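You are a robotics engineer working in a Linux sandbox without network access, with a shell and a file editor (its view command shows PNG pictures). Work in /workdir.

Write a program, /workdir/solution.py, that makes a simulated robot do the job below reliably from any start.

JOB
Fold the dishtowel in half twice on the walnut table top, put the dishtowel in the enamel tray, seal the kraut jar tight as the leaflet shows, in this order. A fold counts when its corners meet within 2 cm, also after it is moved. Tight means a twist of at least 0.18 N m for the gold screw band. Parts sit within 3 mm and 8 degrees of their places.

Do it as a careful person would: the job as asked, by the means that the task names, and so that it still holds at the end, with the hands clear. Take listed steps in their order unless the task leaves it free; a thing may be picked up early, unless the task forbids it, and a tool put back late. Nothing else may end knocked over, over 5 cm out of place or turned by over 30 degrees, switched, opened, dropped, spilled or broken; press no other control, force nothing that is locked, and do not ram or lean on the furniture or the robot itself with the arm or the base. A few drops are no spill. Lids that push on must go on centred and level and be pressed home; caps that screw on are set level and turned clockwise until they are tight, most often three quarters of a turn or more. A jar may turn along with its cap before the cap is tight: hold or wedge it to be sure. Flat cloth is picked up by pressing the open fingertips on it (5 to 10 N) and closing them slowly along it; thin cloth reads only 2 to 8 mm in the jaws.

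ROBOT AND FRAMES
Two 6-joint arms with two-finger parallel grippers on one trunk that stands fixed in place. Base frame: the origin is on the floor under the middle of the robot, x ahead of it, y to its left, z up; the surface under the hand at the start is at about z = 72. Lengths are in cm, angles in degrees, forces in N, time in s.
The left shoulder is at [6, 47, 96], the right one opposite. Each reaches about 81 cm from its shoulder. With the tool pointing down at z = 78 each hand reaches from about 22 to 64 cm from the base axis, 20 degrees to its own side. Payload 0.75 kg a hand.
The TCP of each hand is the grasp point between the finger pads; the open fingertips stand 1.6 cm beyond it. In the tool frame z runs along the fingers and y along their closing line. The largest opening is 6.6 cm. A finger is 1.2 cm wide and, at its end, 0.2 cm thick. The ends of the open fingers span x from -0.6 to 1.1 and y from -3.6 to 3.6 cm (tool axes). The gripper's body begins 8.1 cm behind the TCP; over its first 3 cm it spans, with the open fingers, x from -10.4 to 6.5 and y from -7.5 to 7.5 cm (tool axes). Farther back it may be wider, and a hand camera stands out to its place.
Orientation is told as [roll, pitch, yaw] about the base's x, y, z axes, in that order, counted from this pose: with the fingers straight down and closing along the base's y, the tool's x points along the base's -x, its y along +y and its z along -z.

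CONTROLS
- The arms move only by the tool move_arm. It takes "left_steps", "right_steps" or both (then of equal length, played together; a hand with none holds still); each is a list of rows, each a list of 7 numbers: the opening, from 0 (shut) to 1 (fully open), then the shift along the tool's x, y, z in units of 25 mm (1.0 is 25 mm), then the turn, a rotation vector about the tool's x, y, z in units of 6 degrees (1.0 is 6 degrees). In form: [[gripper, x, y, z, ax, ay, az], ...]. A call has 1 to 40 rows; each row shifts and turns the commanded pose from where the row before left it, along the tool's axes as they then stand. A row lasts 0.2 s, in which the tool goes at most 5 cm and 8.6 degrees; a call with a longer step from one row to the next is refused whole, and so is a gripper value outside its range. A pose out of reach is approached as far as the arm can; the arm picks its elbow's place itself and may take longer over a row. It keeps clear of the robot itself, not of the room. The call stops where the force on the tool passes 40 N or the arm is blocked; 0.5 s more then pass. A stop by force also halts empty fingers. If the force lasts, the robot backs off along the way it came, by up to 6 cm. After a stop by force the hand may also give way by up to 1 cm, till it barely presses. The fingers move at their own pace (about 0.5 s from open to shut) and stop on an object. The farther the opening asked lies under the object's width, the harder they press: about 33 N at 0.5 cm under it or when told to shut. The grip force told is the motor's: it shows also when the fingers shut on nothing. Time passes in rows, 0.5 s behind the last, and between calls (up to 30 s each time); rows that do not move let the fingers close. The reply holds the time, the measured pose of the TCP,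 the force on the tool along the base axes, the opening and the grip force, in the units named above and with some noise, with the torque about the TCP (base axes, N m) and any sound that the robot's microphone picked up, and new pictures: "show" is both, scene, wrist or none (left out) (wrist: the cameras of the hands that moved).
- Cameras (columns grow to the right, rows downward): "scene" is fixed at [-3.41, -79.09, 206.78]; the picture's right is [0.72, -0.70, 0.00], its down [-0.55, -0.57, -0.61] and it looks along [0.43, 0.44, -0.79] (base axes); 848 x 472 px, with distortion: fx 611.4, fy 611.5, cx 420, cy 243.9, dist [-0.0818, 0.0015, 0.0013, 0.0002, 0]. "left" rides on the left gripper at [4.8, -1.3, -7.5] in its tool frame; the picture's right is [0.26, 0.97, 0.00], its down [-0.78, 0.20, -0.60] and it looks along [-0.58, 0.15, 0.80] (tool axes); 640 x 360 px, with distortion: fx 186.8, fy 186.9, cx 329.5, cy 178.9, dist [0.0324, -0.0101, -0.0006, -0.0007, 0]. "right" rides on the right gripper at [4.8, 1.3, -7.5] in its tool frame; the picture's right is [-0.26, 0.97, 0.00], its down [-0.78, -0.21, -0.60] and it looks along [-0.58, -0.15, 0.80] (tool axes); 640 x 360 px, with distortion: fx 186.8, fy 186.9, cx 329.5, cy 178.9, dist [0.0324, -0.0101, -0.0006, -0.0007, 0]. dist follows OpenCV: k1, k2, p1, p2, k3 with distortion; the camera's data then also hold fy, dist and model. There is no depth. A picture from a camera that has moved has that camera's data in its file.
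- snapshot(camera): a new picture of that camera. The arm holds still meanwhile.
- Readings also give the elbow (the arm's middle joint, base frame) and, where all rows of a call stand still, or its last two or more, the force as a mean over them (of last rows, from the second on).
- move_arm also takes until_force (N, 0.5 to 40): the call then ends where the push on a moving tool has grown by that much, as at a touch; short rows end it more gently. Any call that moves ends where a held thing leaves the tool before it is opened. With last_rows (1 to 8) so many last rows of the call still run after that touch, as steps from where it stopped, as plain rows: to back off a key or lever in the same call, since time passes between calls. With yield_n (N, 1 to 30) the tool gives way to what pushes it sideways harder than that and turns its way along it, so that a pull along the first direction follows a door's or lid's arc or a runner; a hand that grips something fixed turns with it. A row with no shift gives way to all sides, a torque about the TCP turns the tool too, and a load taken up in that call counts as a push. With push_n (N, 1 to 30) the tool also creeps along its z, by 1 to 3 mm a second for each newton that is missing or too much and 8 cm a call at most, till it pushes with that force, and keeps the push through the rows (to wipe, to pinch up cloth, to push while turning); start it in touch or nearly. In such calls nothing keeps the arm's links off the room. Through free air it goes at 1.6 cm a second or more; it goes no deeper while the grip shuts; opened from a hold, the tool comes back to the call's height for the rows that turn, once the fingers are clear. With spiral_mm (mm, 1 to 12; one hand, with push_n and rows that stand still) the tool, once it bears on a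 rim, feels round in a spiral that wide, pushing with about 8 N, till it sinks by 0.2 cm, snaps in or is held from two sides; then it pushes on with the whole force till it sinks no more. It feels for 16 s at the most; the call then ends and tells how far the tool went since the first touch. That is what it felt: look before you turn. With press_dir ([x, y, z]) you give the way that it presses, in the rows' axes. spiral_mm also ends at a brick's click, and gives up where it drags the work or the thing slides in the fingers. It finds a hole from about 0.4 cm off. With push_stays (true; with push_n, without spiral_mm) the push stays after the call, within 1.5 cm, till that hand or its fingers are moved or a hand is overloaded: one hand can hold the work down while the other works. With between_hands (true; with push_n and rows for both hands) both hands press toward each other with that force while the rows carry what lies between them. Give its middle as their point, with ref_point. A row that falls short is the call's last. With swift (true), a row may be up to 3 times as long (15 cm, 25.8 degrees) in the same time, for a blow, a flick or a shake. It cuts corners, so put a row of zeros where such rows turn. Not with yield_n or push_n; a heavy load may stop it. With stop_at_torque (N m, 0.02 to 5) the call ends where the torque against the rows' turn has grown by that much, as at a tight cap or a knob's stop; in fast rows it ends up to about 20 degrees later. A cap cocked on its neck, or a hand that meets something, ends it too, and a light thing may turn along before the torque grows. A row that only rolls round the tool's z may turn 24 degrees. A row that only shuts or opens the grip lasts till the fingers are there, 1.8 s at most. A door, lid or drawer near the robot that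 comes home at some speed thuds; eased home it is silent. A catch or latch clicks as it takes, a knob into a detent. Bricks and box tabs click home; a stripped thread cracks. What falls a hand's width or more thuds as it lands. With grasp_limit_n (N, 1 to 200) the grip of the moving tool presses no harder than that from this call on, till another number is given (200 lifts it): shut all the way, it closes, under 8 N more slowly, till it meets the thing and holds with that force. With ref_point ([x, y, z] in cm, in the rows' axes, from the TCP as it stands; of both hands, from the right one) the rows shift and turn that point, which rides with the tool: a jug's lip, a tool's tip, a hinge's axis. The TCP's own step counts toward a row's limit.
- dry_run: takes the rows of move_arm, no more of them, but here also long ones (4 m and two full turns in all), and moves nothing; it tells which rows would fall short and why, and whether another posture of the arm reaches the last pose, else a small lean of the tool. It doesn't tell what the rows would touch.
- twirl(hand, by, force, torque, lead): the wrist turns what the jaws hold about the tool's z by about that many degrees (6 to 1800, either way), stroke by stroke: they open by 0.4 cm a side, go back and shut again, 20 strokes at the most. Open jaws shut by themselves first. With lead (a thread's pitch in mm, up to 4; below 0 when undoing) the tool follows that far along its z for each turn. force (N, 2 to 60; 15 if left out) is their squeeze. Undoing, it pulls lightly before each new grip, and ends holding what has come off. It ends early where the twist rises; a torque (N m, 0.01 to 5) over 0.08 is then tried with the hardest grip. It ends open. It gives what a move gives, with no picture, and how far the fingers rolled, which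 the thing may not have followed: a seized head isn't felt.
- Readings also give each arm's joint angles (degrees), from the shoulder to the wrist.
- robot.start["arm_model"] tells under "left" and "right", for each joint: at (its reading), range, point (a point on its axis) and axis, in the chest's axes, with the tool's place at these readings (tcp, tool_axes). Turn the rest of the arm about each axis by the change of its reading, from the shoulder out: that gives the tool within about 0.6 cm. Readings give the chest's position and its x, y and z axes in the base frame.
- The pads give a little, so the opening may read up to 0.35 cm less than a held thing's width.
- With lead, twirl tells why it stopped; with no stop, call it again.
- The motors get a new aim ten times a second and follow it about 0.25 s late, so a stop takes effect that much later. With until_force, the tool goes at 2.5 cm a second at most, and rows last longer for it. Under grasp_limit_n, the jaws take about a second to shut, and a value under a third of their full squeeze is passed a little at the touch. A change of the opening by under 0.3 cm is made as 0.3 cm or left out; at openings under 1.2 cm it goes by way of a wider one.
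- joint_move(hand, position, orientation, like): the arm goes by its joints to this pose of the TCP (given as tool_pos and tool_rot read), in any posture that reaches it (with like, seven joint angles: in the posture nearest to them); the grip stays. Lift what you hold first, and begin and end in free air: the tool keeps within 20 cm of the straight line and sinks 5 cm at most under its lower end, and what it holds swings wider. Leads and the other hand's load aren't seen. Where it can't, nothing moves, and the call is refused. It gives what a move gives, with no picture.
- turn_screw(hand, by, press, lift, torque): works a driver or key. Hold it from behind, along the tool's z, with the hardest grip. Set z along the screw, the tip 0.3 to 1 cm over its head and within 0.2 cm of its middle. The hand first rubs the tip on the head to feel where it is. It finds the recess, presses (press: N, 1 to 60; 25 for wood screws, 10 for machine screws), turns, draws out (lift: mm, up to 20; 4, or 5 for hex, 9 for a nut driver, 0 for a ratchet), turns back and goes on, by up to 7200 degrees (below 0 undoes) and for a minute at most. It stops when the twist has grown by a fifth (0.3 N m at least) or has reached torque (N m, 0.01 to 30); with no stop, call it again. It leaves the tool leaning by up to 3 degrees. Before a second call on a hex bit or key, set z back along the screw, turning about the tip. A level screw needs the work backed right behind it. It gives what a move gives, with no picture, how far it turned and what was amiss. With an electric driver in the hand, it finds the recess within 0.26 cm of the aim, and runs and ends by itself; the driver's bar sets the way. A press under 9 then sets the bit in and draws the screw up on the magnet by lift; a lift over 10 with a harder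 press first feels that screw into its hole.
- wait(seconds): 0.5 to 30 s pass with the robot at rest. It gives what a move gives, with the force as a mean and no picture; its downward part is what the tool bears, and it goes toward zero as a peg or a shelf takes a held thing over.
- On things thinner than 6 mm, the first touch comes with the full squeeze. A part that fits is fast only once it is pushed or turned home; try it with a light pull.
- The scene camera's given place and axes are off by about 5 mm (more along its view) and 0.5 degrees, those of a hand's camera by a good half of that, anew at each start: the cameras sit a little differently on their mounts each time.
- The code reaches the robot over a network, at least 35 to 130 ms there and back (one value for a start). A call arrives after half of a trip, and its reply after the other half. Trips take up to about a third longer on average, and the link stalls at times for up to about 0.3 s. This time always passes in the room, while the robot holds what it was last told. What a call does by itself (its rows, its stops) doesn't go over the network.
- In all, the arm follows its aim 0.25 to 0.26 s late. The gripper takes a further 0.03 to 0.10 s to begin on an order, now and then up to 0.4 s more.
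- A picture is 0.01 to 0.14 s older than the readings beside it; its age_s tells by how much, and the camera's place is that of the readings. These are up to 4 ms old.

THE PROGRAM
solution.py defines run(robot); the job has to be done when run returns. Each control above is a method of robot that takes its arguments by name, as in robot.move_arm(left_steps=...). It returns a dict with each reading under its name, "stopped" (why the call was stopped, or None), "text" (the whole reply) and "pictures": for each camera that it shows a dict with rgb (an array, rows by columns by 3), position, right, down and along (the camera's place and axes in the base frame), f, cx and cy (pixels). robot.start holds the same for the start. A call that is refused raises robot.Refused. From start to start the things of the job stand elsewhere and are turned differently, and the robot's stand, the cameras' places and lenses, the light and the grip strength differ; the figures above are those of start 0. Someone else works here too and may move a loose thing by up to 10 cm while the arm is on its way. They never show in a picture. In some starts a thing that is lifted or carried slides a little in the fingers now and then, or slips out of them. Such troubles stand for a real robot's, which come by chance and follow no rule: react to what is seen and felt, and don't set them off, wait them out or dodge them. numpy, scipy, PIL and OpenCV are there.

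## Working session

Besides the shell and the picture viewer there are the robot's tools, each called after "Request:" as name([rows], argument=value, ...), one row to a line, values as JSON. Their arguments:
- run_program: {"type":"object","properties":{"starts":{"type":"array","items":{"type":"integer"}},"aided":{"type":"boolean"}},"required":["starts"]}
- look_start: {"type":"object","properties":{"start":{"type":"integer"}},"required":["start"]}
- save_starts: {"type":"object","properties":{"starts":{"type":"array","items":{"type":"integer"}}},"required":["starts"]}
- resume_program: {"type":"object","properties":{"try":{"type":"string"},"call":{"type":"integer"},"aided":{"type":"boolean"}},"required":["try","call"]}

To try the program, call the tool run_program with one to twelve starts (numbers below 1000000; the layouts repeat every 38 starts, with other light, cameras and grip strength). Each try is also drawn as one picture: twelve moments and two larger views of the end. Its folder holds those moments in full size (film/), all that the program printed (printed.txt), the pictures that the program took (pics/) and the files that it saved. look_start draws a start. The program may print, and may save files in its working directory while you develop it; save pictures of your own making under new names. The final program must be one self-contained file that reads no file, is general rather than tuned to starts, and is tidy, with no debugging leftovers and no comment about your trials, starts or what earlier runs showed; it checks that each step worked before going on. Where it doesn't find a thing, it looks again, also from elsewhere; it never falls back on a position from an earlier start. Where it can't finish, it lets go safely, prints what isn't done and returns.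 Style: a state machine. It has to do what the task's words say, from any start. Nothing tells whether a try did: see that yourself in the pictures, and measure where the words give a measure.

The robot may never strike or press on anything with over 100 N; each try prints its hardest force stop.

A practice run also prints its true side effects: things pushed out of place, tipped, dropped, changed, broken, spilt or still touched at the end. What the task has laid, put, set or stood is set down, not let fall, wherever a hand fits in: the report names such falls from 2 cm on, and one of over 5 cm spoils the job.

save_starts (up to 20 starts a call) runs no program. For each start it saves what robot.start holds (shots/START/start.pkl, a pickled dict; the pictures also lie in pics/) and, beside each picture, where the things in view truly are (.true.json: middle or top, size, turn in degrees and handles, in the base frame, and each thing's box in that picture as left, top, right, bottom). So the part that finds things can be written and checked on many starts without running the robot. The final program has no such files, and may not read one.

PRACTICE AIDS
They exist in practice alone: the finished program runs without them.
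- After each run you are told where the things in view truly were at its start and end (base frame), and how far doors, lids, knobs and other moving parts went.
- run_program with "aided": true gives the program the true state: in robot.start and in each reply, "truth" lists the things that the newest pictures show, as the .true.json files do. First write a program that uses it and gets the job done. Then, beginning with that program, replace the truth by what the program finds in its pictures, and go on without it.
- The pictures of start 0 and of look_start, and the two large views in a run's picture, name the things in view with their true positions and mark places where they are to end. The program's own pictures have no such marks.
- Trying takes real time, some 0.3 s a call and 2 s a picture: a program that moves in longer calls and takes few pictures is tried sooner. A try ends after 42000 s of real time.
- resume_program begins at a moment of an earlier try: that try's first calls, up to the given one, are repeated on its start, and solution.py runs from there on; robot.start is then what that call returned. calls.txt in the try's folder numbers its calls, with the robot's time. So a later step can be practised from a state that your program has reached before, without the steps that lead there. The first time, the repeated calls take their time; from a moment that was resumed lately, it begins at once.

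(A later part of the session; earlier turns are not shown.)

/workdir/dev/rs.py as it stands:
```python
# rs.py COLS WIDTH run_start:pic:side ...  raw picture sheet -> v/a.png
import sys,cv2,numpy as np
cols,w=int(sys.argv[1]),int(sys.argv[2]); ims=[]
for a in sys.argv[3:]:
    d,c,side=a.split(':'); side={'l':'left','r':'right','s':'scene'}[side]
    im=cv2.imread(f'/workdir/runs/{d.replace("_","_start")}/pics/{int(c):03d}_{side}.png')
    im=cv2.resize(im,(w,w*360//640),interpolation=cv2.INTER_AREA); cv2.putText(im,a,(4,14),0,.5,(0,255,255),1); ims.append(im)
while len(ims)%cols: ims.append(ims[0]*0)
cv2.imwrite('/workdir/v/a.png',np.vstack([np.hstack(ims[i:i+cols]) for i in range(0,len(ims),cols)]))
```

```bash
cd /workdir; cat src/d_body.py src/e_scene.py
```

```text
# ---------------------------------------------------------------- the jar and its parts

SHAPES = {      # rings of inner radius, outer radius, bottom and top
    "jar": ((0, 3.9, 0, 0.2), (0, 4.1, 0.2, 7.8), (0, 3.93, 7.8, 8.5), (0, 3.63, 8.5, 9.1), (0, 3.18, 9.1, 9.55),
            (0, 2.55, 9.55, 11.2), (0, 2.07, 11.2, 11.5)),
    "weight": ((0, 1.78, 0, 0.74), (0, 0.475, 0.74, 2.0)),
    "gasket": ((2.13, 2.55, 0, 0.4),),
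    "lid": ((0.67, 1.8, 0, 0.5), (0.67, 2.55, 0.5, 0.9), (0.67, 1.19, 0.9, 2.0)),
    "band": ((2.6, 2.88, 0, 1.7), (1.7, 2.88, 1.7, 1.9)),
    "bung": ((0.42, 0.63, 0, 1.0), (0.42, 1.1, 1.0, 1.9)),
    "chamber": ((0, 0.37, 0, 1.4), (0, 1.6, 1.4, 1.6), (1.34, 1.6, 1.6, 5.1), (0, 0.41, 1.6, 4.5)),
    "bell": ((0.78, 0.95, 0, 2.9), (0, 0.95, 2.9, 3.05)),
    "cap": ((1.64, 1.9, 0, 1.35), (0, 1.9, 1.35, 1.58)),
}
PARTS = list(SHAPES)[1:]        # in the leaflet's order
LEANS = {"jar": (), "gasket": (15,), "weight": (90, 135), "lid": (125, 180), "bung": (65, 90, 180), "chamber": (20, 90, 180)}


@functools.cache
def outline_samples(name):
    """Rows of radius, height, angle, side (of a contour; 0 on a circle) and length."""
    rings = SHAPES[name]
    circles = [(r, z) for ring in rings for r in ring[:2] for z in ring[2:] if r]
    rows = []
    for r, z in (circle for circle in circles if circles.count(circle) == 1):
        count = int(16 + 16 * r)
        rows += [(r, z, 2 * np.pi * k / count, 0, 2 * np.pi * r / count) for k in range(count)]
    for _, r, bottom, top in rings:
        count = int(np.ceil((top - bottom) / 0.3))
        rows += [(r, bottom + (top - bottom) * (k + 0.5) / count, 0, side, (top - bottom) / count)
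                 for k in range(count) for side in (1, -1)]
    return np.array(rows)


class Body:
    """One of the round things, at a pose given by its foot and its axis."""

    def __init__(self, name, foot, axis=UP):
        self.name, self.foot, self.axis = name, np.array(foot, float), unit(axis)
        self.rings = np.array(SHAPES[name])
        self.radius, self.height = self.rings[:, 1].max(), self.rings[:, 3].max()
        self.middle = self.at(self.height / 2)
        self.lean = angle(self.axis, UP)
        self.merit = 0.0

    def at(self, height):
        return self.foot + self.axis * height

    def moved(self, shift, rotation=np.eye(3)):
        """The body turned about its middle and shifted."""
        axis = rotation @ self.axis
        return Body(self.name, self.middle + shift - axis * self.height / 2, axis)

    def bottom(self):
        heights = self.rings[:, 2:] * self.axis[2] - self.rings[:, 1:2] * norm(self.axis[:2])
        return self.foot[2] + heights.min()

    def resting(self, z):
        return self.moved(UP * (z - self.bottom()))

    def carried(self, pose):
        """The body, given in a tool's frame, with the tool at this pose."""
        return Body(self.name, pose[0] + pose[1] @ self.foot, pose[1] @ self.axis)

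    def seen_from(self, pose):
        return Body(self.name, (self.foot - pose[0]) @ pose[1], self.axis @ pose[1])

    def distance(self, points):
        height = (points - self.foot) @ self.axis
        radius = norm(points - self.at(height[..., None]))
        _, outer, bottom, top = self.rings.T
        beside, beyond = radius[..., None] - outer, np.abs(height[..., None] - (top + bottom) / 2) - (top - bottom) / 2
        return box_distance(np.stack([beside, beyond], -1)).min(-1)

    def hull(self):
        return np.vstack([self.circle(outer, z, int(8 + 4 * outer))
                          for _, outer, bottom, top in self.rings for z in np.linspace(bottom, top, int(top - bottom) + 2)])

    def circle(self, radius, height, count=12):
        angles = np.linspace(0, 2 * np.pi, count, endpoint=False)
        return self.at(height) + radius * np.c_[np.cos(angles), np.sin(angles), 0 * angles] @ swing(UP, self.axis).T

    def hides(self, points, eye):
        rays = unit(eye - points)
        start = points + 0.09 * rays - self.foot
        height, climb = start @ self.axis, rays @ self.axis + 1e-9
        start, rays = start - height[:, None] * self.axis, rays - climb[:, None] * self.axis
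        nearest = -np.sum(start * rays, 1) / (np.sum(rays * rays, 1) + 1e-9)
        hidden = np.zeros(len(points), bool)
        for inner, outer, bottom, top in self.rings:
            enter, leave = np.sort([(bottom + 0.03 - height) / climb, (top - 0.03 - height) / climb], 0)
            enter = np.maximum(enter, 0)
            least, first, last = (norm(start + t[:, None] * rays) for t in (np.clip(nearest, enter, leave), enter, leave))
            hidden |= (leave > enter) & (least < outer - 0.03) & (np.maximum(first, last) > inner + 0.03)
        return hidden

    def edges(self, view, others):
        """Points, tangents and lengths of the edges that a view should show."""
        radius, height, phase, side, length = outline_samples(self.name).T
        toward_eye = np.cross(self.axis, np.cross(view.eye - self.foot, self.axis))
        front, beside = unit(toward_eye), unit(np.cross(self.axis, toward_eye))
        phase = (phase + side * np.arccos(np.minimum(radius / norm(toward_eye), 1)))[:, None]
        points = self.at(height[:, None]) + radius[:, None] * (np.cos(phase) * front + np.sin(phase) * beside)
        tangents = np.where(side[:, None] != 0, self.axis, np.cos(phase) * beside - np.sin(phase) * front)
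        seen = view.shows(view.project(points)) & ((side == 0) | (radius < norm(toward_eye)))
        for body in [self] + self.behind(view, others):
            seen &= ~body.hides(points, view.eye)
        if self.name == "jar":      # of the glass only the silhouette shows
            seen &= ~self.hides(points, 2 * points - view.eye)
        return points[seen], tangents[seen], length[seen]

    def behind(self, view, others):
        """The other bodies that may be in the way."""
        sight = unit(self.middle - view.eye)
        return [other for other in others if other.name != self.name
                and norm(np.cross(other.middle - view.eye, sight)) < self.size() + other.size()]

    def size(self):
        return np.hypot(self.radius, self.height / 2)

    def best_views(self, views, others, count=4):
        worth = [self.edges(view, others)[2].sum() / norm(view.eye - self.middle) ** 1.5 for view in views]
        return [views[k] for k in np.argsort(worth)[::-1][:count] if worth[k] > 0.3 * max(worth)]

    def merits(self, views, others, shifts=np.zeros((1, 3))):
        """How well the edges and the colour agree with the views, for each of these shifts."""
        inner = np.vstack([self.circle((a + b) / 2, (c + d) / 2) for a, b, c, d in self.rings])
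        total = np.zeros(len(shifts))
        for view in views:
            points, tangents, length = self.edges(view, others)
            if len(points) < 8:
                continue
            pixels, normals = view.normals(points, tangents)
            length = length * norm(np.cross(tangents, unit(points - view.eye)))
            clarity = view.edginess(pixels + np.tensordot(shifts, view.flow(points), 1), normals)
            total += (clarity - 0.2) @ length / (0.6 * length.sum() + min(4 * self.size(), 12))
            pixels = view.project(inner)
            colour = view.sample(pixels + np.tensordot(shifts, view.flow(inner), 1), view.likeness(self.name))
            total += 0.4 * (colour * view.shows(pixels)).mean(1)
        return total / max(len(views), 1)

    def aligned(self, views, others, span=1.2, frame=np.eye(3)):
        """The body slid along the frame's first two axes to where it agrees best."""
        shift, merit = best_shift([self], views, others, span, frame)
        body = self.moved(shift)
        body.merit = merit
        return body

    def fitted(self, views, others, slack, reaches=(4, 3, 2, 2, 1.5, 1.5), frame=np.eye(3)):
        """The body fitted to the edges in the views; slack is the doubt in shift and turn along the frame's axes."""
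        body, change = self, np.zeros(6)
        for reach in reaches:
            system = np.diag(np.asarray(slack, float) ** -2)
            slope = -system @ change
            for view in views:
                points, tangents, length = body.edges(view, others)
                if len(points) < 8:
                    continue
                pixels, normals = view.normals(points, tangents)
                offset, weight = view.nearest_edges(pixels, normals, reach)
                pull = np.sum(view.flow(points) * normals, 2).T @ frame
                rows = np.c_[pull, np.radians(np.cross((points - body.middle) @ frame, pull))]
                weight *= 3 * length / (1 + (offset / (0.4 * reach)) ** 2) ** 2
                system += rows.T * weight @ rows
                slope += rows.T @ (weight * offset)
            change = change + np.linalg.solve(system, slope)
            body = self.moved(frame @ change[:3], turn(frame @ change[3:]))
        body.merit = body.merits(views, others)[0]
        return body


def best_shift(bodies, views, others, span, frame=np.eye(3)):
    """The common shift along the frame's first two axes with which the bodies agree best, and its merit."""
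    shifts = grid((-span, -span), (1.01 * span, 1.01 * span), span / 8, 0).reshape(-1, 3) @ frame.T
    merits = np.mean([body.merits(views, others, shifts) for body in bodies], 0)
    return shifts[merits.argmax()], merits.max()


def likely_spots(name, views, low, high, count):
    """Places where the views show a patch of a body's colour and size."""
    body = Body(name, np.zeros(3))
    heights = {"gasket": [2.6], "chamber": [2.2], "jar": [1, 4, 7]}.get(name, [0.6 * body.height])
    layers = [grid(low, high, 0.25, TABLE + height) for height in heights]
    points, (likeness, seen) = np.mean(layers, 0), np.mean([from_above(views, layer, name) for layer in layers], 0)
    distance = norm(grid((-6, -6), (6.01, 6.01), 0.25, 0))
    inside = (distance < body.radius - 0.1) & (distance > body.rings[-1, 0] * (name in ("gasket", "band")))
    around = (distance > body.radius + 0.4) & (distance < body.radius + 1.5)
    contrast = cv2.filter2D(likeness, -1, inside / inside.sum() - around / around.sum() / len(layers)) * np.minimum(seen / 0.3, 1)
    peaks = (contrast == ndimage.maximum_filter(contrast, 11)) & (contrast > 0.03)
    return points[peaks][np.argsort(-contrast[peaks])[:count]]


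def identify(name, spot, views, others):
    """The pose of a body near a spot that agrees best with the views."""
    floors = {"gasket": (0, 2.2), "jar": (0,)}.get(name, (0, 1.0))
    leans = [(0, 0)] + [(lean, heading) for lean in LEANS.get(name, (90, 180))
                        for heading in range(0, 360, 360 if lean == 180 else 30)]
    guesses = [Body(name, spot, turn(np.cross(UP, toward(heading)) * lean) @ UP) for lean, heading in leans]
    guesses = [guess.moved(spot - guess.middle).resting(TABLE + floor) for guess in guesses
               for floor in (floors if guess.lean < 30 else floors[:1])]
    views = guesses[0].best_views(views, others)
    if name == "jar":
        guesses = [guesses[0].aligned(views, others, 2.4)]
    guesses = sorted((guess.aligned(views, others) for guess in guesses), key=lambda guess: -guess.merit)
    level = [guess for guess in guesses if guess.lean in (0, 180)]
    fits = [guess.fitted(views, others, (1, 1, 0.2, 0.3, 0.3, 1)) for guess in level[:2]]
    for guess in [guess for guess in guesses if guess not in level][:3]:
        fits.append(guess.fitted(views, others, (1, 1, 0.2, 4, 4, 15)))
        fits[-1].merit -= 0.03
    return max(fits, key=lambda fit: fit.merit - (0.12 if name in ("bell", "cap") else 0.06) * (fit.lean > 150))


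# ---------------------------------------------------------------- the scene

HAND_BOXES = (      # rail, camera stand, camera and wrist, by opposite corners in the tool's frame
    ((-3, -8, -11.5), (3, 8, -7.7)), ((-10.9, -2.6, -13), (-3, 2.6, -8)),
    ((3, -3.2, -10.5), (6.7, 3.2, -6.4)), ((-3.5, -3.5, -23), (3.5, 3.5, -17)))
PARTS_AREA, WHOLE_AREA = ((18, 0), (82, 66)), ((18, -22), (82, 66))
SURE = 0.45     # merit from which a body counts as seen


@functools.cache
def hand_points(opening):
    """Points on the hand in the tool's frame, and the gap that each has to keep."""
    body = []
    for low, high in HAND_BOXES:
        ticks = [np.linspace(a, b, int((b - a) / 2) + 2) for a, b in zip(low, high)]
        points = np.stack(np.meshgrid(*ticks), -1).reshape(-1, 3)
        body.append(points[np.any((points == low) | (points == high), 1)])
    finger = np.vstack([np.linspace(a, b, 4, endpoint=False) for a, b in zip(FINGER_SECTIONS, FINGER_SECTIONS[1:])])
    finger = np.concatenate([finger, (finger + np.roll(finger, 1, 1)) / 2]).reshape(-1, 3) + Y * opening / 2
    points = np.vstack([finger, finger * [1, -1, 1]] + body)
    return points, np.interp(points[:, 2], [-6, FINGER], [0.8, 0.15])


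class Box:
    def __init__(self, middle, size, axes=np.eye(3)):
        self.middle, self.half, self.axes = np.array(middle, float), np.array(size) / 2, axes

    def size(self):
        return norm(self.half)

    def distance(self, points):
        return box_distance(np.abs((points - self.middle) @ self.axes) - self.half)


class Tray(Box):
    def distance(self, points):
        hollow = Box(self.middle + UP * 10.3, (2 * self.half[0] - 1.8, 2 * self.half[1] - 1.8, 20), self.axes)
        return np.maximum(super().distance(points), -hollow.distance(points))


def find_rectangle(views, material, size, z, area):
    """Middle, axes and contrast of the patch of a material that is most like a rectangle of this size."""
    points = grid(*area, 0.5, z)
    likeness = from_above(views, points, material)[0]
    span = np.ceil(np.hypot(*size) / 2) + 3
    offsets, found = grid((-span, -span), (span + 0.1, span + 0.1), 0.5, 0), []
    for heading in range(-90, 90, 2):
        beyond = (np.abs(offsets @ turn(UP * heading))[..., :2] - np.divide(size, 2)).max(-1)
        weights = np.clip(-2 * beyond, -1, 1) * np.exp(-np.abs(beyond) / 3) * (beyond < 3)
        weights /= np.where(weights > 0, weights.clip(0).sum(), (-weights).clip(0).sum())
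        contrast = cv2.filter2D(likeness, -1, weights, borderType=cv2.BORDER_CONSTANT)
        found.append((points.reshape(-1, 3)[contrast.argmax()], turn(UP * heading), contrast.max()))
    return max(found, key=lambda rectangle: rectangle[2])


def find_leaflet(features):
    """Boxes round the leaning leaflet and its foot, from the features that lie in its plane."""
    points = features[np.all((features > (52, -50, TABLE + 2)) & (features < (98, 50, TABLE + 27)), 1)]
    if len(points) < 12:
        raise Trouble("the leaflet is not to be seen")
    a, b, c = points[np.random.default_rng(0).integers(len(points), size=(3, 400))]
    normals = unit(np.cross(b - a, c - a))
    near = np.abs(normals @ points.T - np.sum(normals * a, 1)[:, None]) < 0.5
    points = points[near[np.argmax(near.sum(1) * (np.abs(normals[:, 0]) > 0.7))]]
    normal = np.linalg.svd(points - points.mean(0))[2][2]
    axes = turn(UP * bearing(normal * np.sign(normal[0])))
    sheet = axes @ turn(Y * 30)
    edges = np.percentile(points @ sheet[:, 1], (1, 99))
    middle = sheet @ [np.median(points @ sheet[:, 0]), edges.mean(), 0]
    middle += sheet[:, 2] * (TABLE + 13.5 - middle[2]) / sheet[2, 2]
    width = 44 + abs(edges[1] - edges[0] - 40)
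    return {"leaflet": Box(middle, (1.5, width, 32), sheet),
            "leaflet foot": Box(at_height(middle + 12 * axes[:, 0], TABLE), (41, width, 2), axes)}


def find_near_edge(views):
    """The x of the table's near edge: the line that all views show at the same place."""
    points, total, count = grid((14, -45), (36, 45), 0.25, TABLE)[:, ::8], 0, 0
    for view in views:
        pixels, normals = view.normals(points, Y)
        shown = view.shows(pixels, 6) & (view.eye[0] - points[..., 0] > -12)
        shown &= ndimage.maximum_filter1d(view.sample(pixels, view.likeness("towel")), 9, 0) < 0.3
        total, count = total + (shown * view.edginess(pixels, normals)).sum(1), count + shown.sum(1)
    clarity = total / (count + 20)
    return points[np.argmax(clarity - ndimage.median_filter(clarity, 13)), 0, 0]


class Scene:
    """Where the things are."""

    def __init__(self):
        self.bodies, self.near_edge = {}, None
        self.boxes = {"trunk": Box((0, 0, 41), (35, 200, 83))}

    def others(self):
        return list(self.bodies.values())

    def gaps(self, points, without=()):
        """How far each point is from the nearest thing."""
        middle, gaps = points.mean(0), np.full(len(points), 12.0)
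        span = norm(points - middle).max() + 4
        for name, thing in (self.bodies | self.boxes).items():
            if name not in without and norm(thing.middle - middle) < span + thing.size():
                gaps = np.minimum(gaps, thing.distance(points))
        return gaps

    def room(self, pose, opening, without=(), load=None):
        """The room that a hand and its load have to spare at a pose."""
        points, needs = hand_points(round(opening, 1))
        points = points @ pose[1].T + pose[0]
        if (over_table := np.min(points[:, 2] - TABLE - needs + needs.min())) < 0:
            return over_table
        room = np.min(self.gaps(points, without) - needs)
        return min(room, self.gaps(load.carried(pose).hull(), without).min()) if load else room

    def search(self, name, views, area=PARTS_AREA, least=SURE - 0.15):
        """Look for a body in an area of the table and note it if it is there. Returns whether it is."""
        others = [body for body in self.others() if body.name != name]
        spots = [spot for spot in likely_spots(name, views, *area, 6) if self.boxes["leaflet foot"].distance(at_height(spot, TABLE)) > -0.9]
        spots, last = spots[:3], self.bodies.get(name)
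        if last and all(norm((spot - last.middle)[:2]) > 1.5 for spot in spots):
            spots.append(last.middle)
        fits = [identify(name, spot, views, others) for spot in spots]
        for fit in fits:
            fit.merit -= 0.3 * any(body.distance(fit.middle) < 0 and body.merit > fit.merit for body in others)
        best = max(fits, key=lambda fit: fit.merit, default=None)
        if best and best.merit > least:
            self.bodies[name] = best
            return True
        return False

    def add_board(self, views):
        middle, axes, contrast = find_rectangle(views, "board", (19, 8), TABLE + 1, PARTS_AREA)
        if contrast < 0.15:
            raise Trouble("the parts board is not to be seen")
        ends = [identify("gasket", middle + side * 6 * axes[:, 0] + 1.4 * UP, views, self.others()) for side in (1, -1)]
        on_peg = max(ends, key=lambda body: body.merit)
        log('ends', [describe(b) for b in ends]) #DEV
        along = axes[:, 0] * np.sign((on_peg.foot - middle) @ axes[:, 0])
        if on_peg.merit > (self.bodies["gasket"].merit if "gasket" in self.bodies else SURE):
            self.bodies["gasket"] = on_peg
        for name, shift, size in (("board", 0, (19.4, 8.4, 2)), ("peg", 6, (4.2, 4.2, 5.2)),
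                                  ("bung holder", -0.7, (2.2, 2.2, 4)), ("chamber holder", -6.3, (2.8, 2.8, 6))):
            self.boxes[name] = Box(at_height(middle + shift * along, TABLE), size, axes)

    def add_tray(self, views):
        middle, axes, contrast = find_rectangle(views, "lid", (27, 22), TABLE + 2.5, ((20, -72), (84, -8)))
        if contrast < 0.08:
            raise Trouble("the tray is not to be seen")
        self.boxes["tray"] = Tray(at_height(middle, TABLE), (27, 22, 5), axes)

    def mind_hand(self, pose):
        """Count the hand that holds still among the things."""
        for k, (low, high) in enumerate(HAND_BOXES + (((-2, -5.5, -8), (2, 5.5, FINGER)),)):
            self.boxes[f"hand {k}"] = Box(pose[0] + pose[1] @ np.add(low, high) / 2, np.subtract(high, low) + 1, pose[1])

    def forget_hand(self):
        self.boxes = {name: box for name, box in self.boxes.items() if not name.startswith("hand")}
```

```bash
cd /workdir; for s in 24 51 49 69 32; do echo $s; ls runs/046_start$s/pics | grep png | sed 's/.png//;s/ight//;s/eft//' | tail -62 | tr '\n' ' '; echo; done; cat runs/046_start24/printed.txt | head -5; cat runs/046_start24/pics/400_*.json 2>/dev/null | head -30; ls runs/046_start24/film
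```

```text
24
230_l 231_l 239_l 242_l 243_r 259_l 278_l 295_l 308_l 311_l 313_r 315_l 316_l 317_l 323_l 327_l 328_r 340_l 342_l 344_r 351_l 353_l 355_r 357_l 358_l 359_l 367_l 371_l 372_r 393_l 395_l 397_r 399_l 400_l 401_l 402_l 403_l 404_l 405_l 406_l 408_l 409_l 410_l 411_l 412_l 413_l 414_l 415_l 416_l 417_l 418_l 420_l 421_l 422_l 423_l 424_l 425_l 426_l 427_l 428_l 429_l 430_l 
51
293_l 304_l 306_l 308_r 310_l 311_l 313_l 314_l 315_l 322_l 323_l 330_l 331_l 332_l 339_l 342_l 344_r 356_l 358_l 360_r 367_l 369_l 371_r 373_l 374_l 375_l 384_l 388_l 389_r 405_l 407_l 410_l 411_r 428_l 430_l 432_r 434_l 435_l 436_l 437_l 438_l 439_l 440_l 441_l 442_l 443_l 445_l 447_l 450_r 452_l 453_l 454_l 455_l 456_l 457_l 458_l 459_l 460_l 461_l 463_l 465_l 468_r 
49
367_l 370_l 371_r 385_l 387_l 389_r 396_l 399_l 401_r 403_l 404_l 405_l 406_l 407_l 408_l 409_l 410_l 411_l 412_l 414_l 415_l 416_l 417_l 418_l 419_l 420_l 421_l 422_l 423_l 424_l 425_l 427_l 428_l 430_l 433_r 435_l 436_l 437_l 438_l 439_l 440_l 441_l 442_l 443_l 445_l 446_l 448_l 451_r 453_l 454_l 455_l 456_l 457_l 458_l 459_l 460_l 461_l 463_l 464_l 465_l 466_l 467_l 
69
379_l 381_l 388_l 391_l 392_r 405_l 407_l 409_r 411_l 419_l 422_l 423_r 434_l 436_l 438_r 440_l 441_l 442_l 443_l 444_l 445_l 446_l 447_l 448_l 449_l 451_l 452_l 453_l 454_l 455_l 460_l 461_l 468_l 470_l 471_l 480_l 483_l 484_r 498_l 500_l 502_r 504_l 505_l 506_l 514_l 518_l 519_r 529_l 531_l 533_r 535_l 536_l 537_l 544_l 548_l 549_r 559_l 561_l 563_r 570_l 572_l 574_r 
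32
035_l 036_l 038_l 048_l 049_l 060_l 062_r 068_l 069_r 074_l 075_r 082_r 084_r 090_l 096_r 100_r 113_r 115_l 116_l 117_l 119_l 120_l 128_l 129_l 137_l 152_l 154_l 157_l 159_l 160_l 168_l 172_l 173_r 174_l 176_l 179_l 180_r 194_l 196_l 200_l 201_l 202_l 211_l 217_l 218_l 219_l 221_l 222_l 234_l 235_l 236_l 245_l 249_l 250_l 251_l 263_l 264_l 266_l 279_l 281_l 282_l 290_l 
place_jar: a move was cut short: stopped in row 7 (left hand): the held thing left the tool; the commanded pose is now the measured one
screw: the fingers have slid off the band
finish: the chamber is not on the jar
fetch: there is no way to move the chamber
fetch: there is no way to move the chamber
{"position": [32.94, 33.13, 98.43], "right": [-0.9341, 0.3531, 0.0526], "down": [0.342, 0.8426, 0.4163], "along": [0.1026, 0.4067, -0.9078], "f": 186.8, "cx": 329.5, "cy": 178.9, "fy": 186.9, "dist": [0.0324, -0.0101, -0.0006, -0.0007, 0], "model": "radial", "age_s": 0.024}00_0s.png
01_25s.png
02_77s.png
03_127s.png
04_161s.png
05_211s.png
06_276s.png
07_343s.png
08_427s.png
09_525s.png
10_648s.png
11_789s.png
```

```bash
cd /workdir; python3 dev/rs.py 3 640 046_24:357:l 046_24:358:l 046_24:359:l 046_24:367:l 046_24:371:l 046_24:372:r 046_24:393:l 046_24:395:l 046_24:397:r; sed -n '318,362p' runs/046_start24/calls.txt | awk '{printf "%s:%s:%s ", $1,$2,substr($4,1,1)}'
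```

```text
318:630.1:m 319:633.4:m 320:634.6:m 321:635.8:m 322:637.5:m 323:638.7:m 324:639.9:m 325:641.3:m 326:643.0:m 327:644.4:m 328:648.3:m 329:650.5:m 330:651.7:m 331:651.8:s 332:653.2:m 333:654.4:m 334:655.5:m 335:656.7:m 336:658.0:m 337:659.6:m 338:661.6:m 339:665.7:m 340:667.1:m 341:671.3:m 342:672.7:m 343:676.8:m 344:678.2:m 345:682.4:m 346:683.8:m 347:685.0:m 348:686.1:m 349:687.1:m 350:688.7:m 351:690.9:m 352:693.5:m 353:693.5:s 354:696.1:m 355:696.4:s 356:698.6:m 357:701.2:m 358:703.6:m 359:706.0:m 360:708.4:m 361:711.8:m 362:715.2:m 
```

View /workdir/v/a.png

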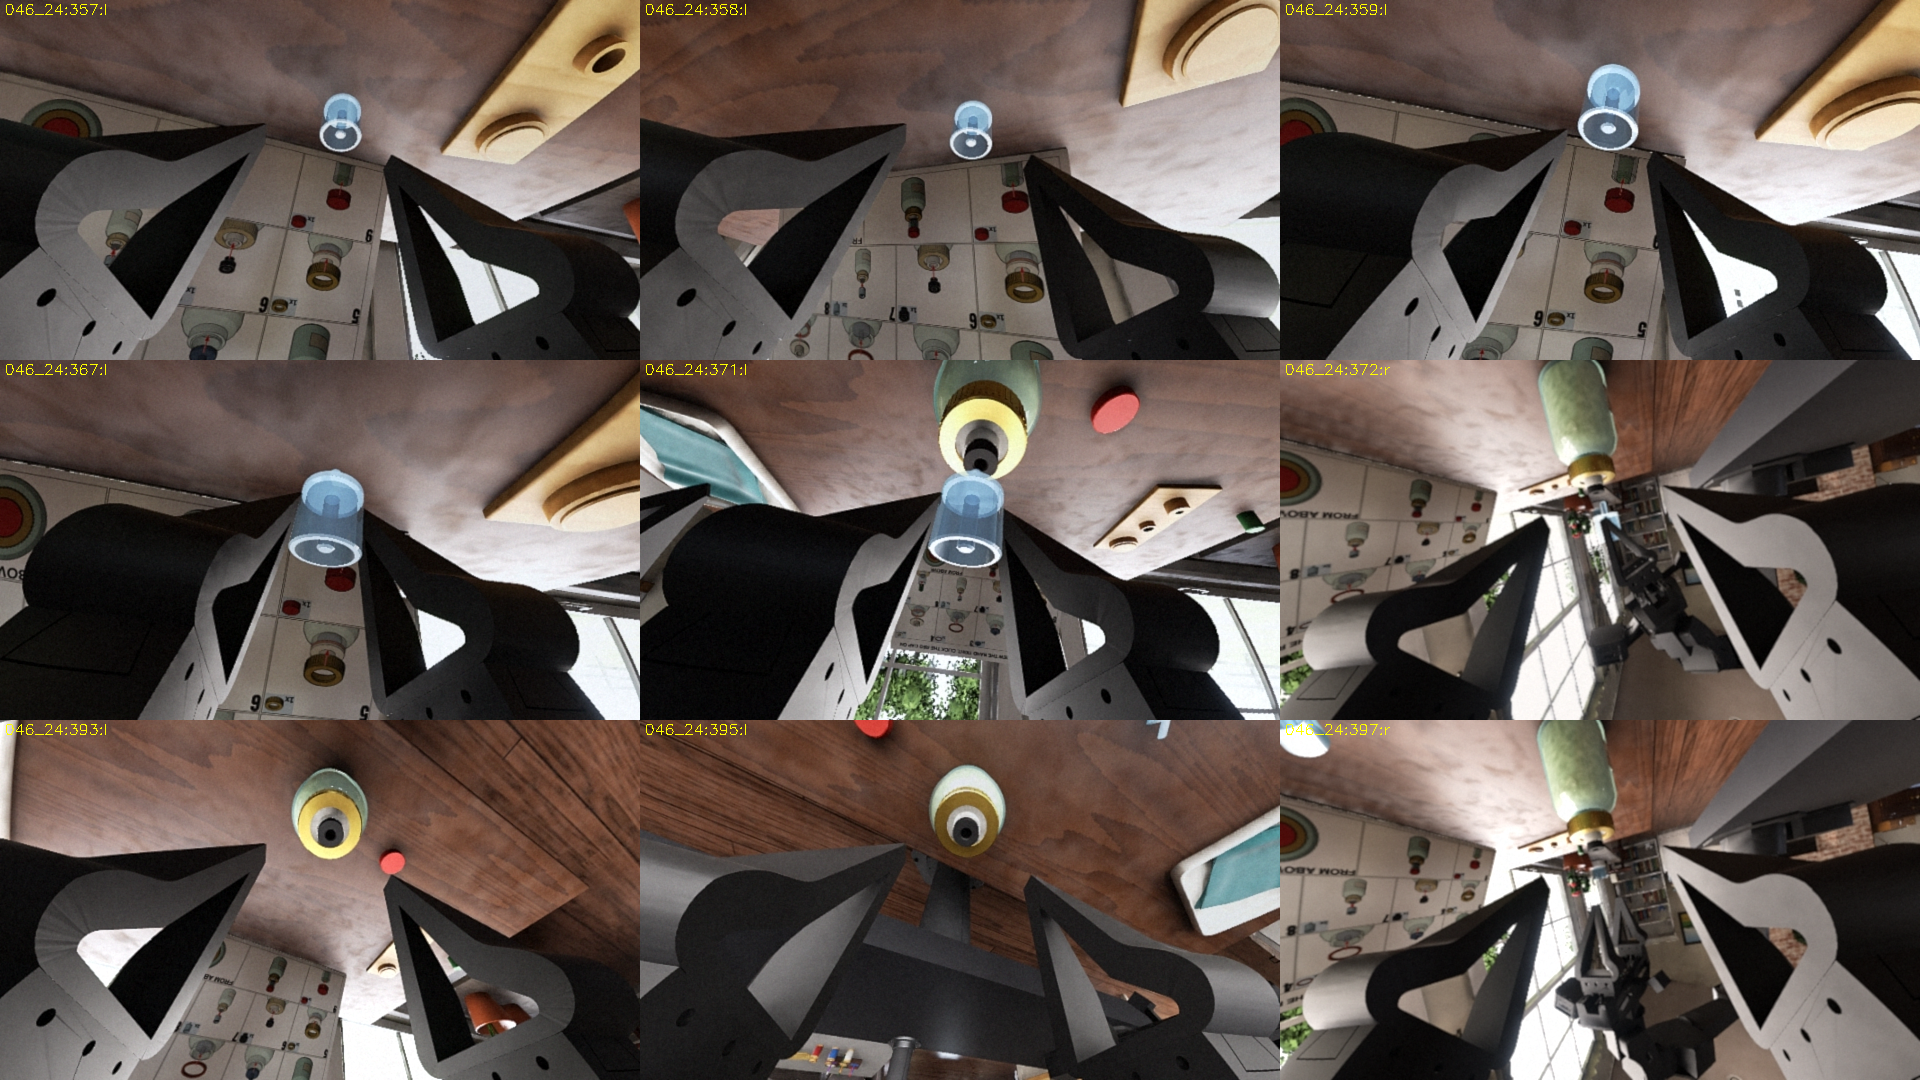

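```bash
cd /workdir; python3 dev/rs.py 4 480 046_51:375:l 046_51:384:l 046_51:388:l 046_51:389:r 046_51:405:l 046_51:410:l 046_51:411:r 046_51:428:l 046_49:403:l 046_49:404:l 046_49:405:l 046_49:406:l 046_49:410:l 046_49:411:l 046_49:412:l 046_49:414:l 046_49:415:l 046_49:416:l 046_49:417:l 046_49:418:l; sed -n '335,395p' runs/046_start51/calls.txt | awk '{printf "%s:%s:%s ", $1,$2,substr($4,1,1)}'
```

```text
335:695.1:m 336:696.4:m 337:698.4:m 338:699.6:m 339:700.8:m 340:702.0:m 341:703.5:m 342:704.9:m 343:709.0:m 344:711.0:m 345:712.4:m 346:712.5:s 347:713.9:m 348:715.1:m 349:716.3:m 350:717.4:m 351:718.6:m 352:720.2:m 353:724.6:m 354:728.8:m 355:733.0:m 356:737.2:m 357:741.4:m 358:745.5:m 359:749.7:m 360:750.9:m 361:752.7:m 362:755.1:m 363:755.2:s 364:757.6:m 365:759.4:m 366:760.8:m 367:760.9:s 368:762.2:m 369:763.5:m 370:764.9:m 371:766.1:m 372:767.3:m 373:768.9:m 374:773.0:m 375:777.2:m 376:779.2:m 377:783.5:m 378:784.9:m 379:786.1:m 380:787.2:m 381:788.2:m 382:789.8:m 383:791.4:m 384:793.8:m 385:793.9:s 386:796.3:m 387:796.5:s 388:798.7:m 389:801.6:m 390:804.0:m 391:806.5:m 392:808.9:m 393:812.3:m 394:815.7:m 395:817.7:m 
```

View /workdir/v/a.png

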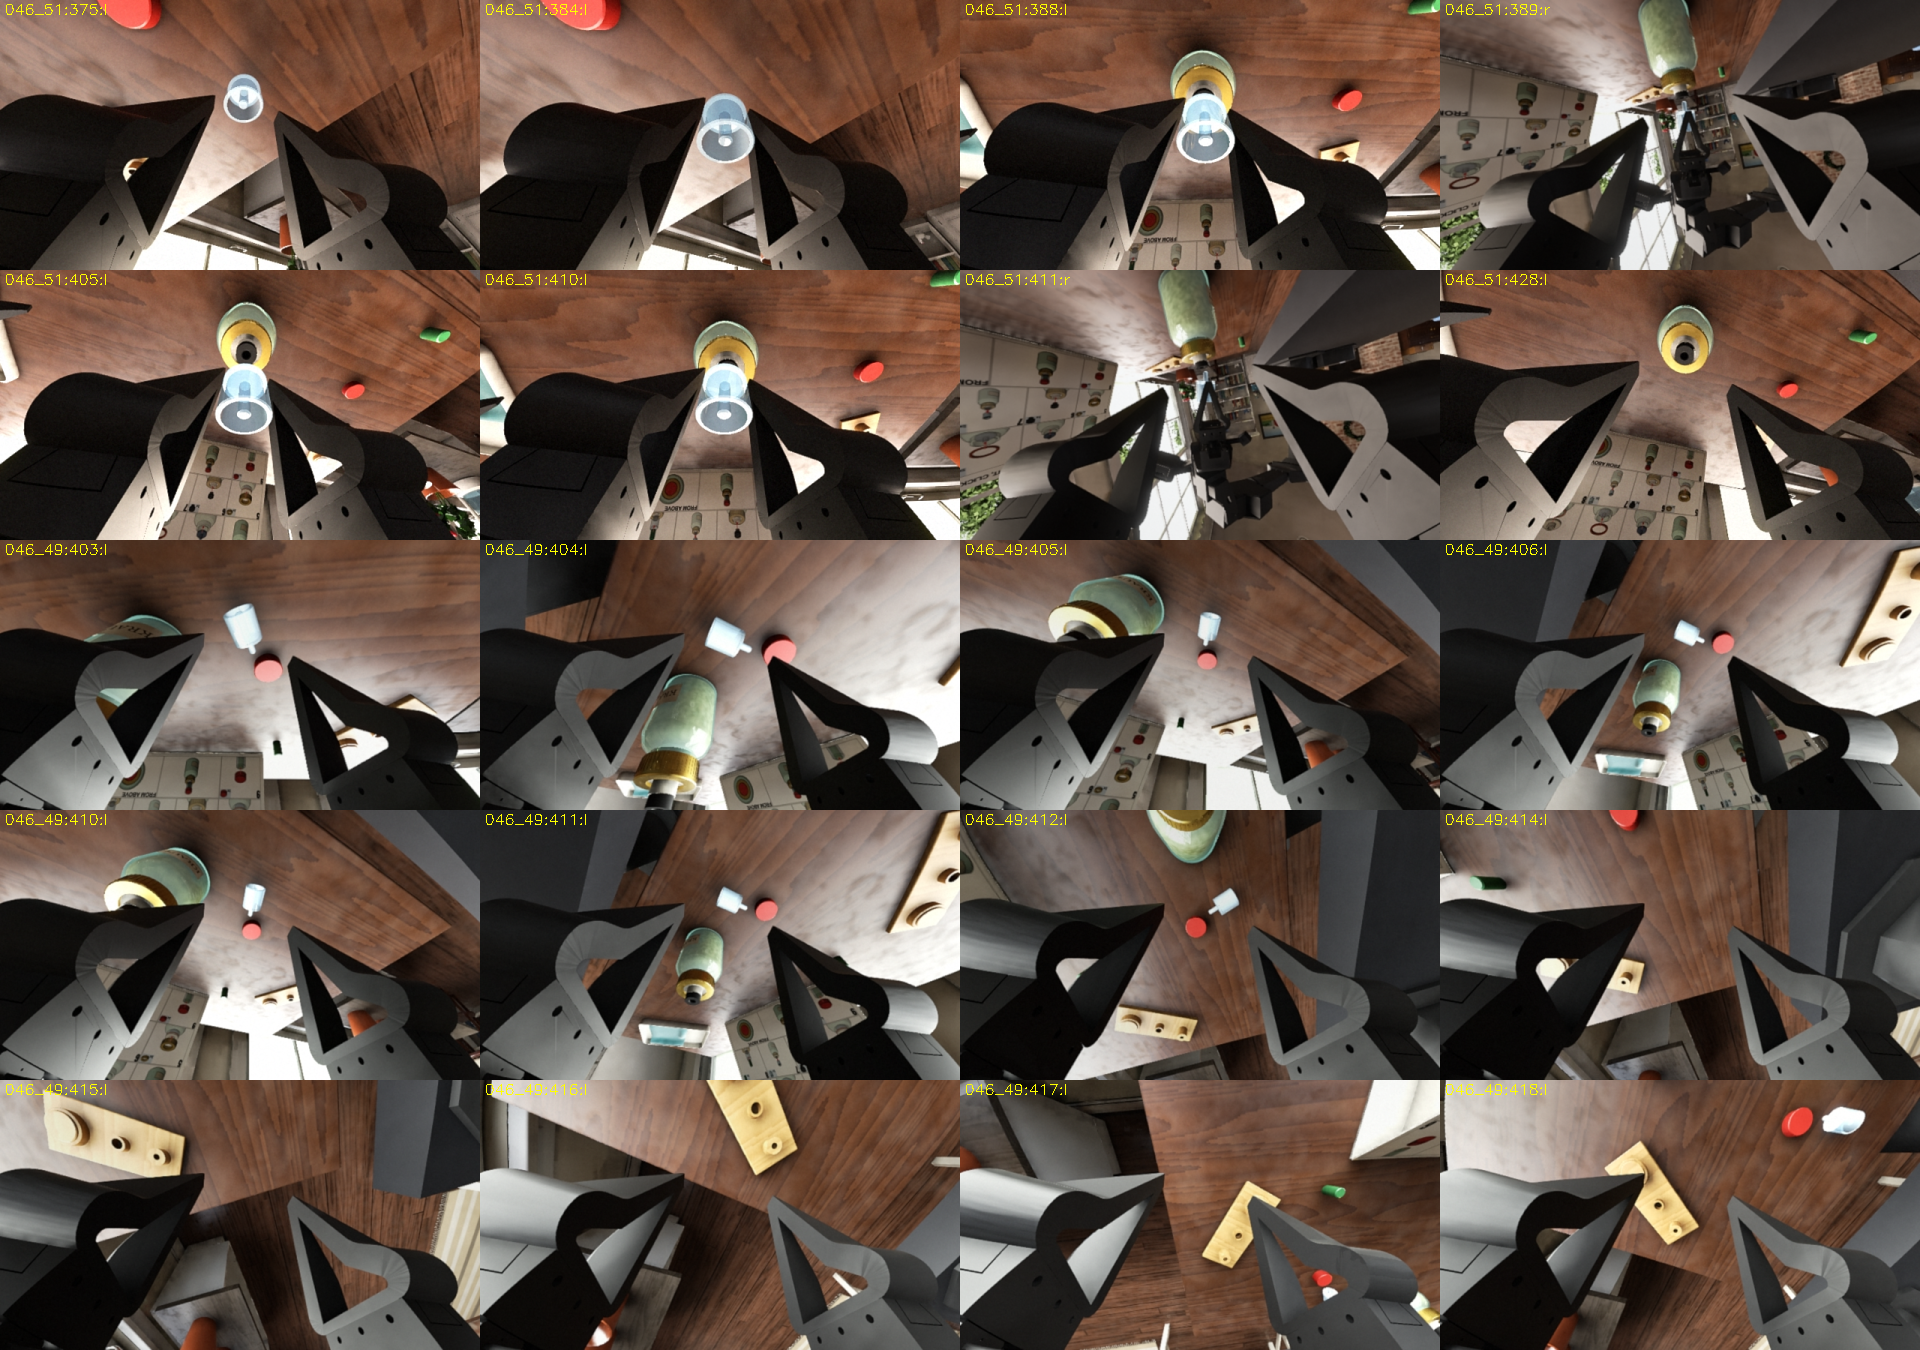

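```bash
cd /workdir; cat dev/harness.py dev/z2.py dev/p3.py dev/fa.py
```

```text
# ================================================================ DEV HARNESS
import os, pickle, time, traceback
np.set_printoptions(precision=2, suppress=True, linewidth=200)
START = int(os.getcwd().split("start")[-1].split("_")[0]) if "start" in os.getcwd() else -1
LOGF = open('log.txt', 'w') if START >= 0 else None
NAMES=dict(weight='stoneware pickle weight',gasket='orange jar gasket',lid='white airlock lid',band='gold screw band',bung='black rubber bung',chamber='clear airlock chamber',bell='green airlock bell',cap='red airlock cap',jar='kraut jar',board='airlock parts board',tray='enamel tray',towel='dishtowel',leaflet='kraut jar leaflet',table='walnut table top')
class Tap:
    def __init__(s, r): s.r = r; s.start = r.start; s.Refused = r.Refused; s.log = [('start', {}, r.start, None)]; s.last = r.start; s.T = {}; s.rig = None; s.up(r.start); s.kept = []
    def up(s, r):
        for t in r.get('truth') or []: s.T[t['name']] = t
    def __getattr__(s, n):
        def f(**k):
            r = getattr(s.r, n)(**k); s.up(r)
            s.log.append((n, k, r, [(a.aim.copy(), a.goal, a.band.copy()) for a in s.rig.arms] if s.rig else None))
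            if 'time_s' in r: s.last = r
            if r.get('stopped'): log('   STOP', r['stopped'][:150])
            for key in r:
                if 'out of reach' in key: log('   SHORT', key[:10], str(r[key])[:200])
                if any(w in key for w in ('sound', 'heard', 'click', 'microphone')): log('   SOUND', key, r[key])
            return r
        return f
TAP = None
def log(*a):
    if LOGF: print(f"[{len(TAP.log)-1} t{TAP.last['time_s']:.0f}]" if TAP else '', *a, file=LOGF, flush=True)
def describe(b):
    t = TAP.T.get(NAMES.get(b.name))
    return f"{b.name} {b.middle.round(1)} lean {b.lean:.0f} m{b.merit:.2f}" + (f" err {b.middle - t['centre']} T{t['tilt']}" if t else '')
def true_offset(n):
    t, j = TAP.T.get(NAMES[n]), TAP.T.get('kraut jar')
    return t and j and f"{np.subtract(t['centre'], j['centre'])[:2]} z{t['foot_top_z'][0] - 72:.1f} T{t['tilt']}"
def keep(sealer, views, base):
    h = sealer.handler
    TAP.kept.append((len(TAP.log) - 1, sealer.part, base.name, [(v.arm.name, v.eye.copy()) for v in views], {n: (b.foot, b.axis) for n, b in h.scene.bodies.items()}, h.load and (h.held().foot, h.held().axis)))
def cached_calibration(rig, force=False):
    f = f'/workdir/dev/cal/{START}.v2'
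    if os.path.exists(f) and not force:
        cal, features, tray = pickle.load(open(f, 'rb')); views = []
        for a, c in zip(rig.arms, cal): a.offsets, a.sag, a.mount, a.white = c
    else:
        views = survey(rig); features = calibrate(rig.arms, views)
        for a in rig.arms: balance_white(a, views)
        s = Scene(); s.add_tray(views); tray = s.boxes['tray']; tray = tray.middle, tray.half * 2, tray.axes
        pickle.dump(([(a.offsets, a.sag, a.mount, a.white) for a in rig.arms], features, tray), open(f, 'wb'))
    pickle.dump([(a.offsets, a.sag, a.mount) for a in rig.arms], open('cal.pkl', 'wb'))
    for a in rig.arms: a.goal = a.pose
    scene = Scene(); scene.boxes |= find_leaflet(features); scene.boxes['tray'] = Tray(*tray)
    return scene, views
def run(robot):
    global TAP
    TAP = Tap(robot)
    try: experiment(TAP)
    except Exception: log(traceback.format_exc()); print(traceback.format_exc()[-80:])
    finally: pickle.dump(TAP.log, open('log.pkl', 'wb')); pickle.dump(TAP.kept, open('kept.pkl', 'wb'))
def new_rig(tap):
    tap.rig = Rig(tap); return tap.rig
POP={}
def moved(f):
    k=[k for k in TAP.kept if k[1]=='flat'][-1]; d=-(corners()-k[3])@f.patch.across; log('true near',d[[0,1]].round(1),'far',-d[[3,2]].round(1),[a.width for a in f.rig.arms])
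def corners(): return np.array(TAP.T['dishtowel']['own_corners'])
def spread():
    C=corners(); return np.round([norm(C[i]-C[j]) for i,j in((0,3),(1,2),(0,1),(3,2),(0,2),(1,3))],1)
def note(f,tag,views=None):
    p=f.patch; C=corners(); H=np.array(TAP.T['dishtowel']['corners']); m=(C[0]+C[3])/2
    TAP.kept.append((len(TAP.log)-1,tag,(p.middle,p.heading,p.length,p.breadth),C,H))
    if tag=='flat': return log(tag,'err',(p.middle-C.mean(0))[:2],round(p.heading-bearing(C[0]-C[1]+C[3]-C[2]),1),round(p.length,1),round(p.breadth,1))
    if tag=='fitted': return log(tag,p.middle[:2],round(p.heading),round(p.length,1),round(p.breadth,1),'corners at',np.array([(C.mean(0)-p.middle)@p.along,(C.mean(0)-p.middle)@p.across]),H.tolist())
    if tag in('laid','pinned','slid','gripped','released','before','spun','raised','wall'): return log(tag,spread()[:2],' '.join(f"c{i}({(C[i]-p.middle)@p.along:+.1f},{(C[i]-p.middle)@p.across:+.1f},{C[i,2]-72:.1f})" for i in(0,3,2,1)))
    log(tag,'REL',' '.join(f"c{i}({(C[i]-m)@p.along:+.1f},{(C[i]-m)@p.across:+.1f})" for i in(0,3,2,1)),'max',spread().max(),'z',(C[[0,3,2,1],2]-72).round(1).tolist(),'top',TAP.T['dishtowel']['top_z'],'m',m[:2].round(1).tolist(),'w',TAP.rig.right.width)
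def true_left(f,c,hd):
    C=corners(); t=level(C[0]+C[3])/2+.65*toward(hd); log('left corner err',round((c-t)@toward(hd),2),round((c-t)@toward(hd+90),2),'heading',round(hd,1)); return c if c.any() else t
def true_scene(scene):
    T=TAP.T; scene.near_edge=T[NAMES['table']]['top'][0]-34.5
    for k in ['jar']+PARTS:
        if t:=T.get(NAMES[k]):
            b=Body(k,np.zeros(3),turn(UP*t['yaw']*1.7)@turn(X*t['tilt']*(t['tilt']>5))@UP); scene.bodies[k]=b.moved(np.array(t['centre'])-b.middle).resting(t['foot_top_z'][0] if t['tilt']<30 else 72)
    if t:=T.get(NAMES['board']): scene.boxes['board']=Box(at_height(t.get('centre',t.get('top')),72),(19.4,8.4,2),turn(UP*(t['yaw']+90)))

def dump_towel(job):
    rig,h=job.rig,job.handler; R=rig.right; C=corners()
    for a in rig.arms: job.free_hand(a)
    h.park(rig.left); c=np.array(TAP.T['dishtowel']['centre']); tray=h.scene.boxes['tray'].middle
    if c[1]<-24: return h.park(R)
    p=at_height(c+([-2,-14,0] if spread().max()>45 else [0,-3,0]),TABLE+.2+FINGER); p[0]=min(p[0],50); B=tool_axes(90,0)
    h.travel(R,(p+UP*3,B),6)
    for k in range(3):
        rig.move({R:[(p,B,6),(p,B,None,-UP*10)]},speed=5,free=False,still=1,may_stop=True); rig.grip([R],3,0,0); rig.move({R:[(p+UP*3,B)]},speed=6,free=False,may_stop=True)
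        if R.width>.1: break
    q=np.array([min(tray[0],50),tray[1]-6,84]); rig.move({R:[(p+[0,-8,8],B),(q,B),(q+[0,-8,-2],B)]},free=False,may_stop=True); rig.grip([R],JAWS); h.park(R)
def on_trouble(job,state):
    if state==job.give_up and MODE=='full' and 'jar' in job.scene.bodies and not hasattr(job,'dumped') and TASKS[3]!=job.undone[0] and len(job.sealer.stack)==1 and job.sealer.axes is None:
        job.dumped=1; job.handler.set_aside(); dump_towel(job); job.undone=job.undone[-1:]; return job.place_jar
    return state
_survey,_parts,_jar,_towel=Job.survey,Job.find_parts,Job.place_jar,Job.find_towel
def cached(job):
    if not os.path.exists(f'/workdir/dev/cal/{START}.v2') or START in FRESH:
        n=_survey(job); t=job.scene.boxes['tray']; pickle.dump([(a.offsets,a.sag,a.mount) for a in job.rig.arms],open('cal.pkl','wb')); return n
    job.scene.boxes=cached_calibration(job.rig)[0].boxes; job.scene.near_edge=TAP.T[NAMES['table']]['top'][0]-34.5
    return job.find_parts
def parts(job):
    if MODE!='cloth': _parts(job)
    else:
        true_scene(job.scene)
        for a in job.rig.arms: job.handler.park(a)
    if MODE=='seal': job.dumped=1; dump_towel(job); job.undone=job.undone[-1:]; return job.place_jar
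    if job.views: return job.find_towel
    C=corners(); job.folder.patch=Patch(C.mean(0)+[.4,-.4,0],bearing(C[0]-C[1]+C[3]-C[2])-1,LENGTH,WIDTH)
    return job.look_for_towel if START in LOOK else job.make_room
def jar(job): return _jar(job) if MODE!='cloth' else None
Job.survey,Job.find_parts,Job.place_jar=cached,parts,jar
def experiment(tap):
    global MODE
    MODE=next((m for m,ss in MODES.items() if START in ss),'full')
    if START in PLAN: globals().update(zip(KEYS,PLAN[START])); log(PLAN[START])
    job=Job(tap); tap.rig=job.rig; tap.job=job; job.run()
MODES={'cloth':range(1000)}; FRESH=[]; LOOK=[]; KEYS=['SHORT','PERK']; POP={}; SHORT=0
PLAN={s:[1,0] for s in(4,8,14,20,6,34)}
def moved(f): pass
_hold=Folder.holds
def holds(self,patch,offset=0.0):
    h=_hold(self,patch,offset)
    if SHORT: h[self.left]=(h[self.left][0]+2.4*patch.along,h[self.left][1])
    return h
Folder.holds=holds
import sys,glob,re,numpy as np
for run in sys.argv[1:]:
  for d in sorted(glob.glob('/workdir/runs/%s_start*'%run),key=lambda d:int(d.split('start')[1].split('_')[0])):
    try: T=open(d+'/log.txt').read()
    except Exception: continue
    def g(tag,k=0):
        m=[x for x in re.findall(r'\] '+tag+r' (.*)',T) if tag not in('packet','gripped','laid') or 'c0' in x]; return m[k] if m else None
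    def cs(s): return np.array(re.findall(r'\(([-+\d.]+),([-+\d.]+)',s),float)
    if not g('packet') or not g('gripped') or not g('laid') or 'c0' not in g('packet') or 'c0' not in g('packet',-1): continue
    la,gr,dr,ld,pk=[cs(g(t)) for t in('laid','gripped','dragged','landed','packet')]; fin=cs(g('packet',-1))
    if min(map(len,(la,gr,pk,fin)))<4: continue
    cor=re.findall(r'[-\d.]+',g('corner',-1)); le=g('left corner err').split()
    mx=lambda k: re.search(r'max ([\d.]+)',g('packet',k))[1]
    print(run,d.split('start')[1].ljust(3),'laid L',(la[0]-la[1]).round(1),'R',(la[3]-la[2]).round(1),'grip R',(gr[3]-gr[2]).round(1),'cor',cor,'lerr',le[:2],'| pk L',(pk[0]-pk[1]).round(1),'R',(pk[3]-pk[2]).round(1),'flap',((pk[3]+pk[2])/2).round(1),mx(0),'| end',((fin[3]+fin[2])/2).round(1),mx(-1))
```

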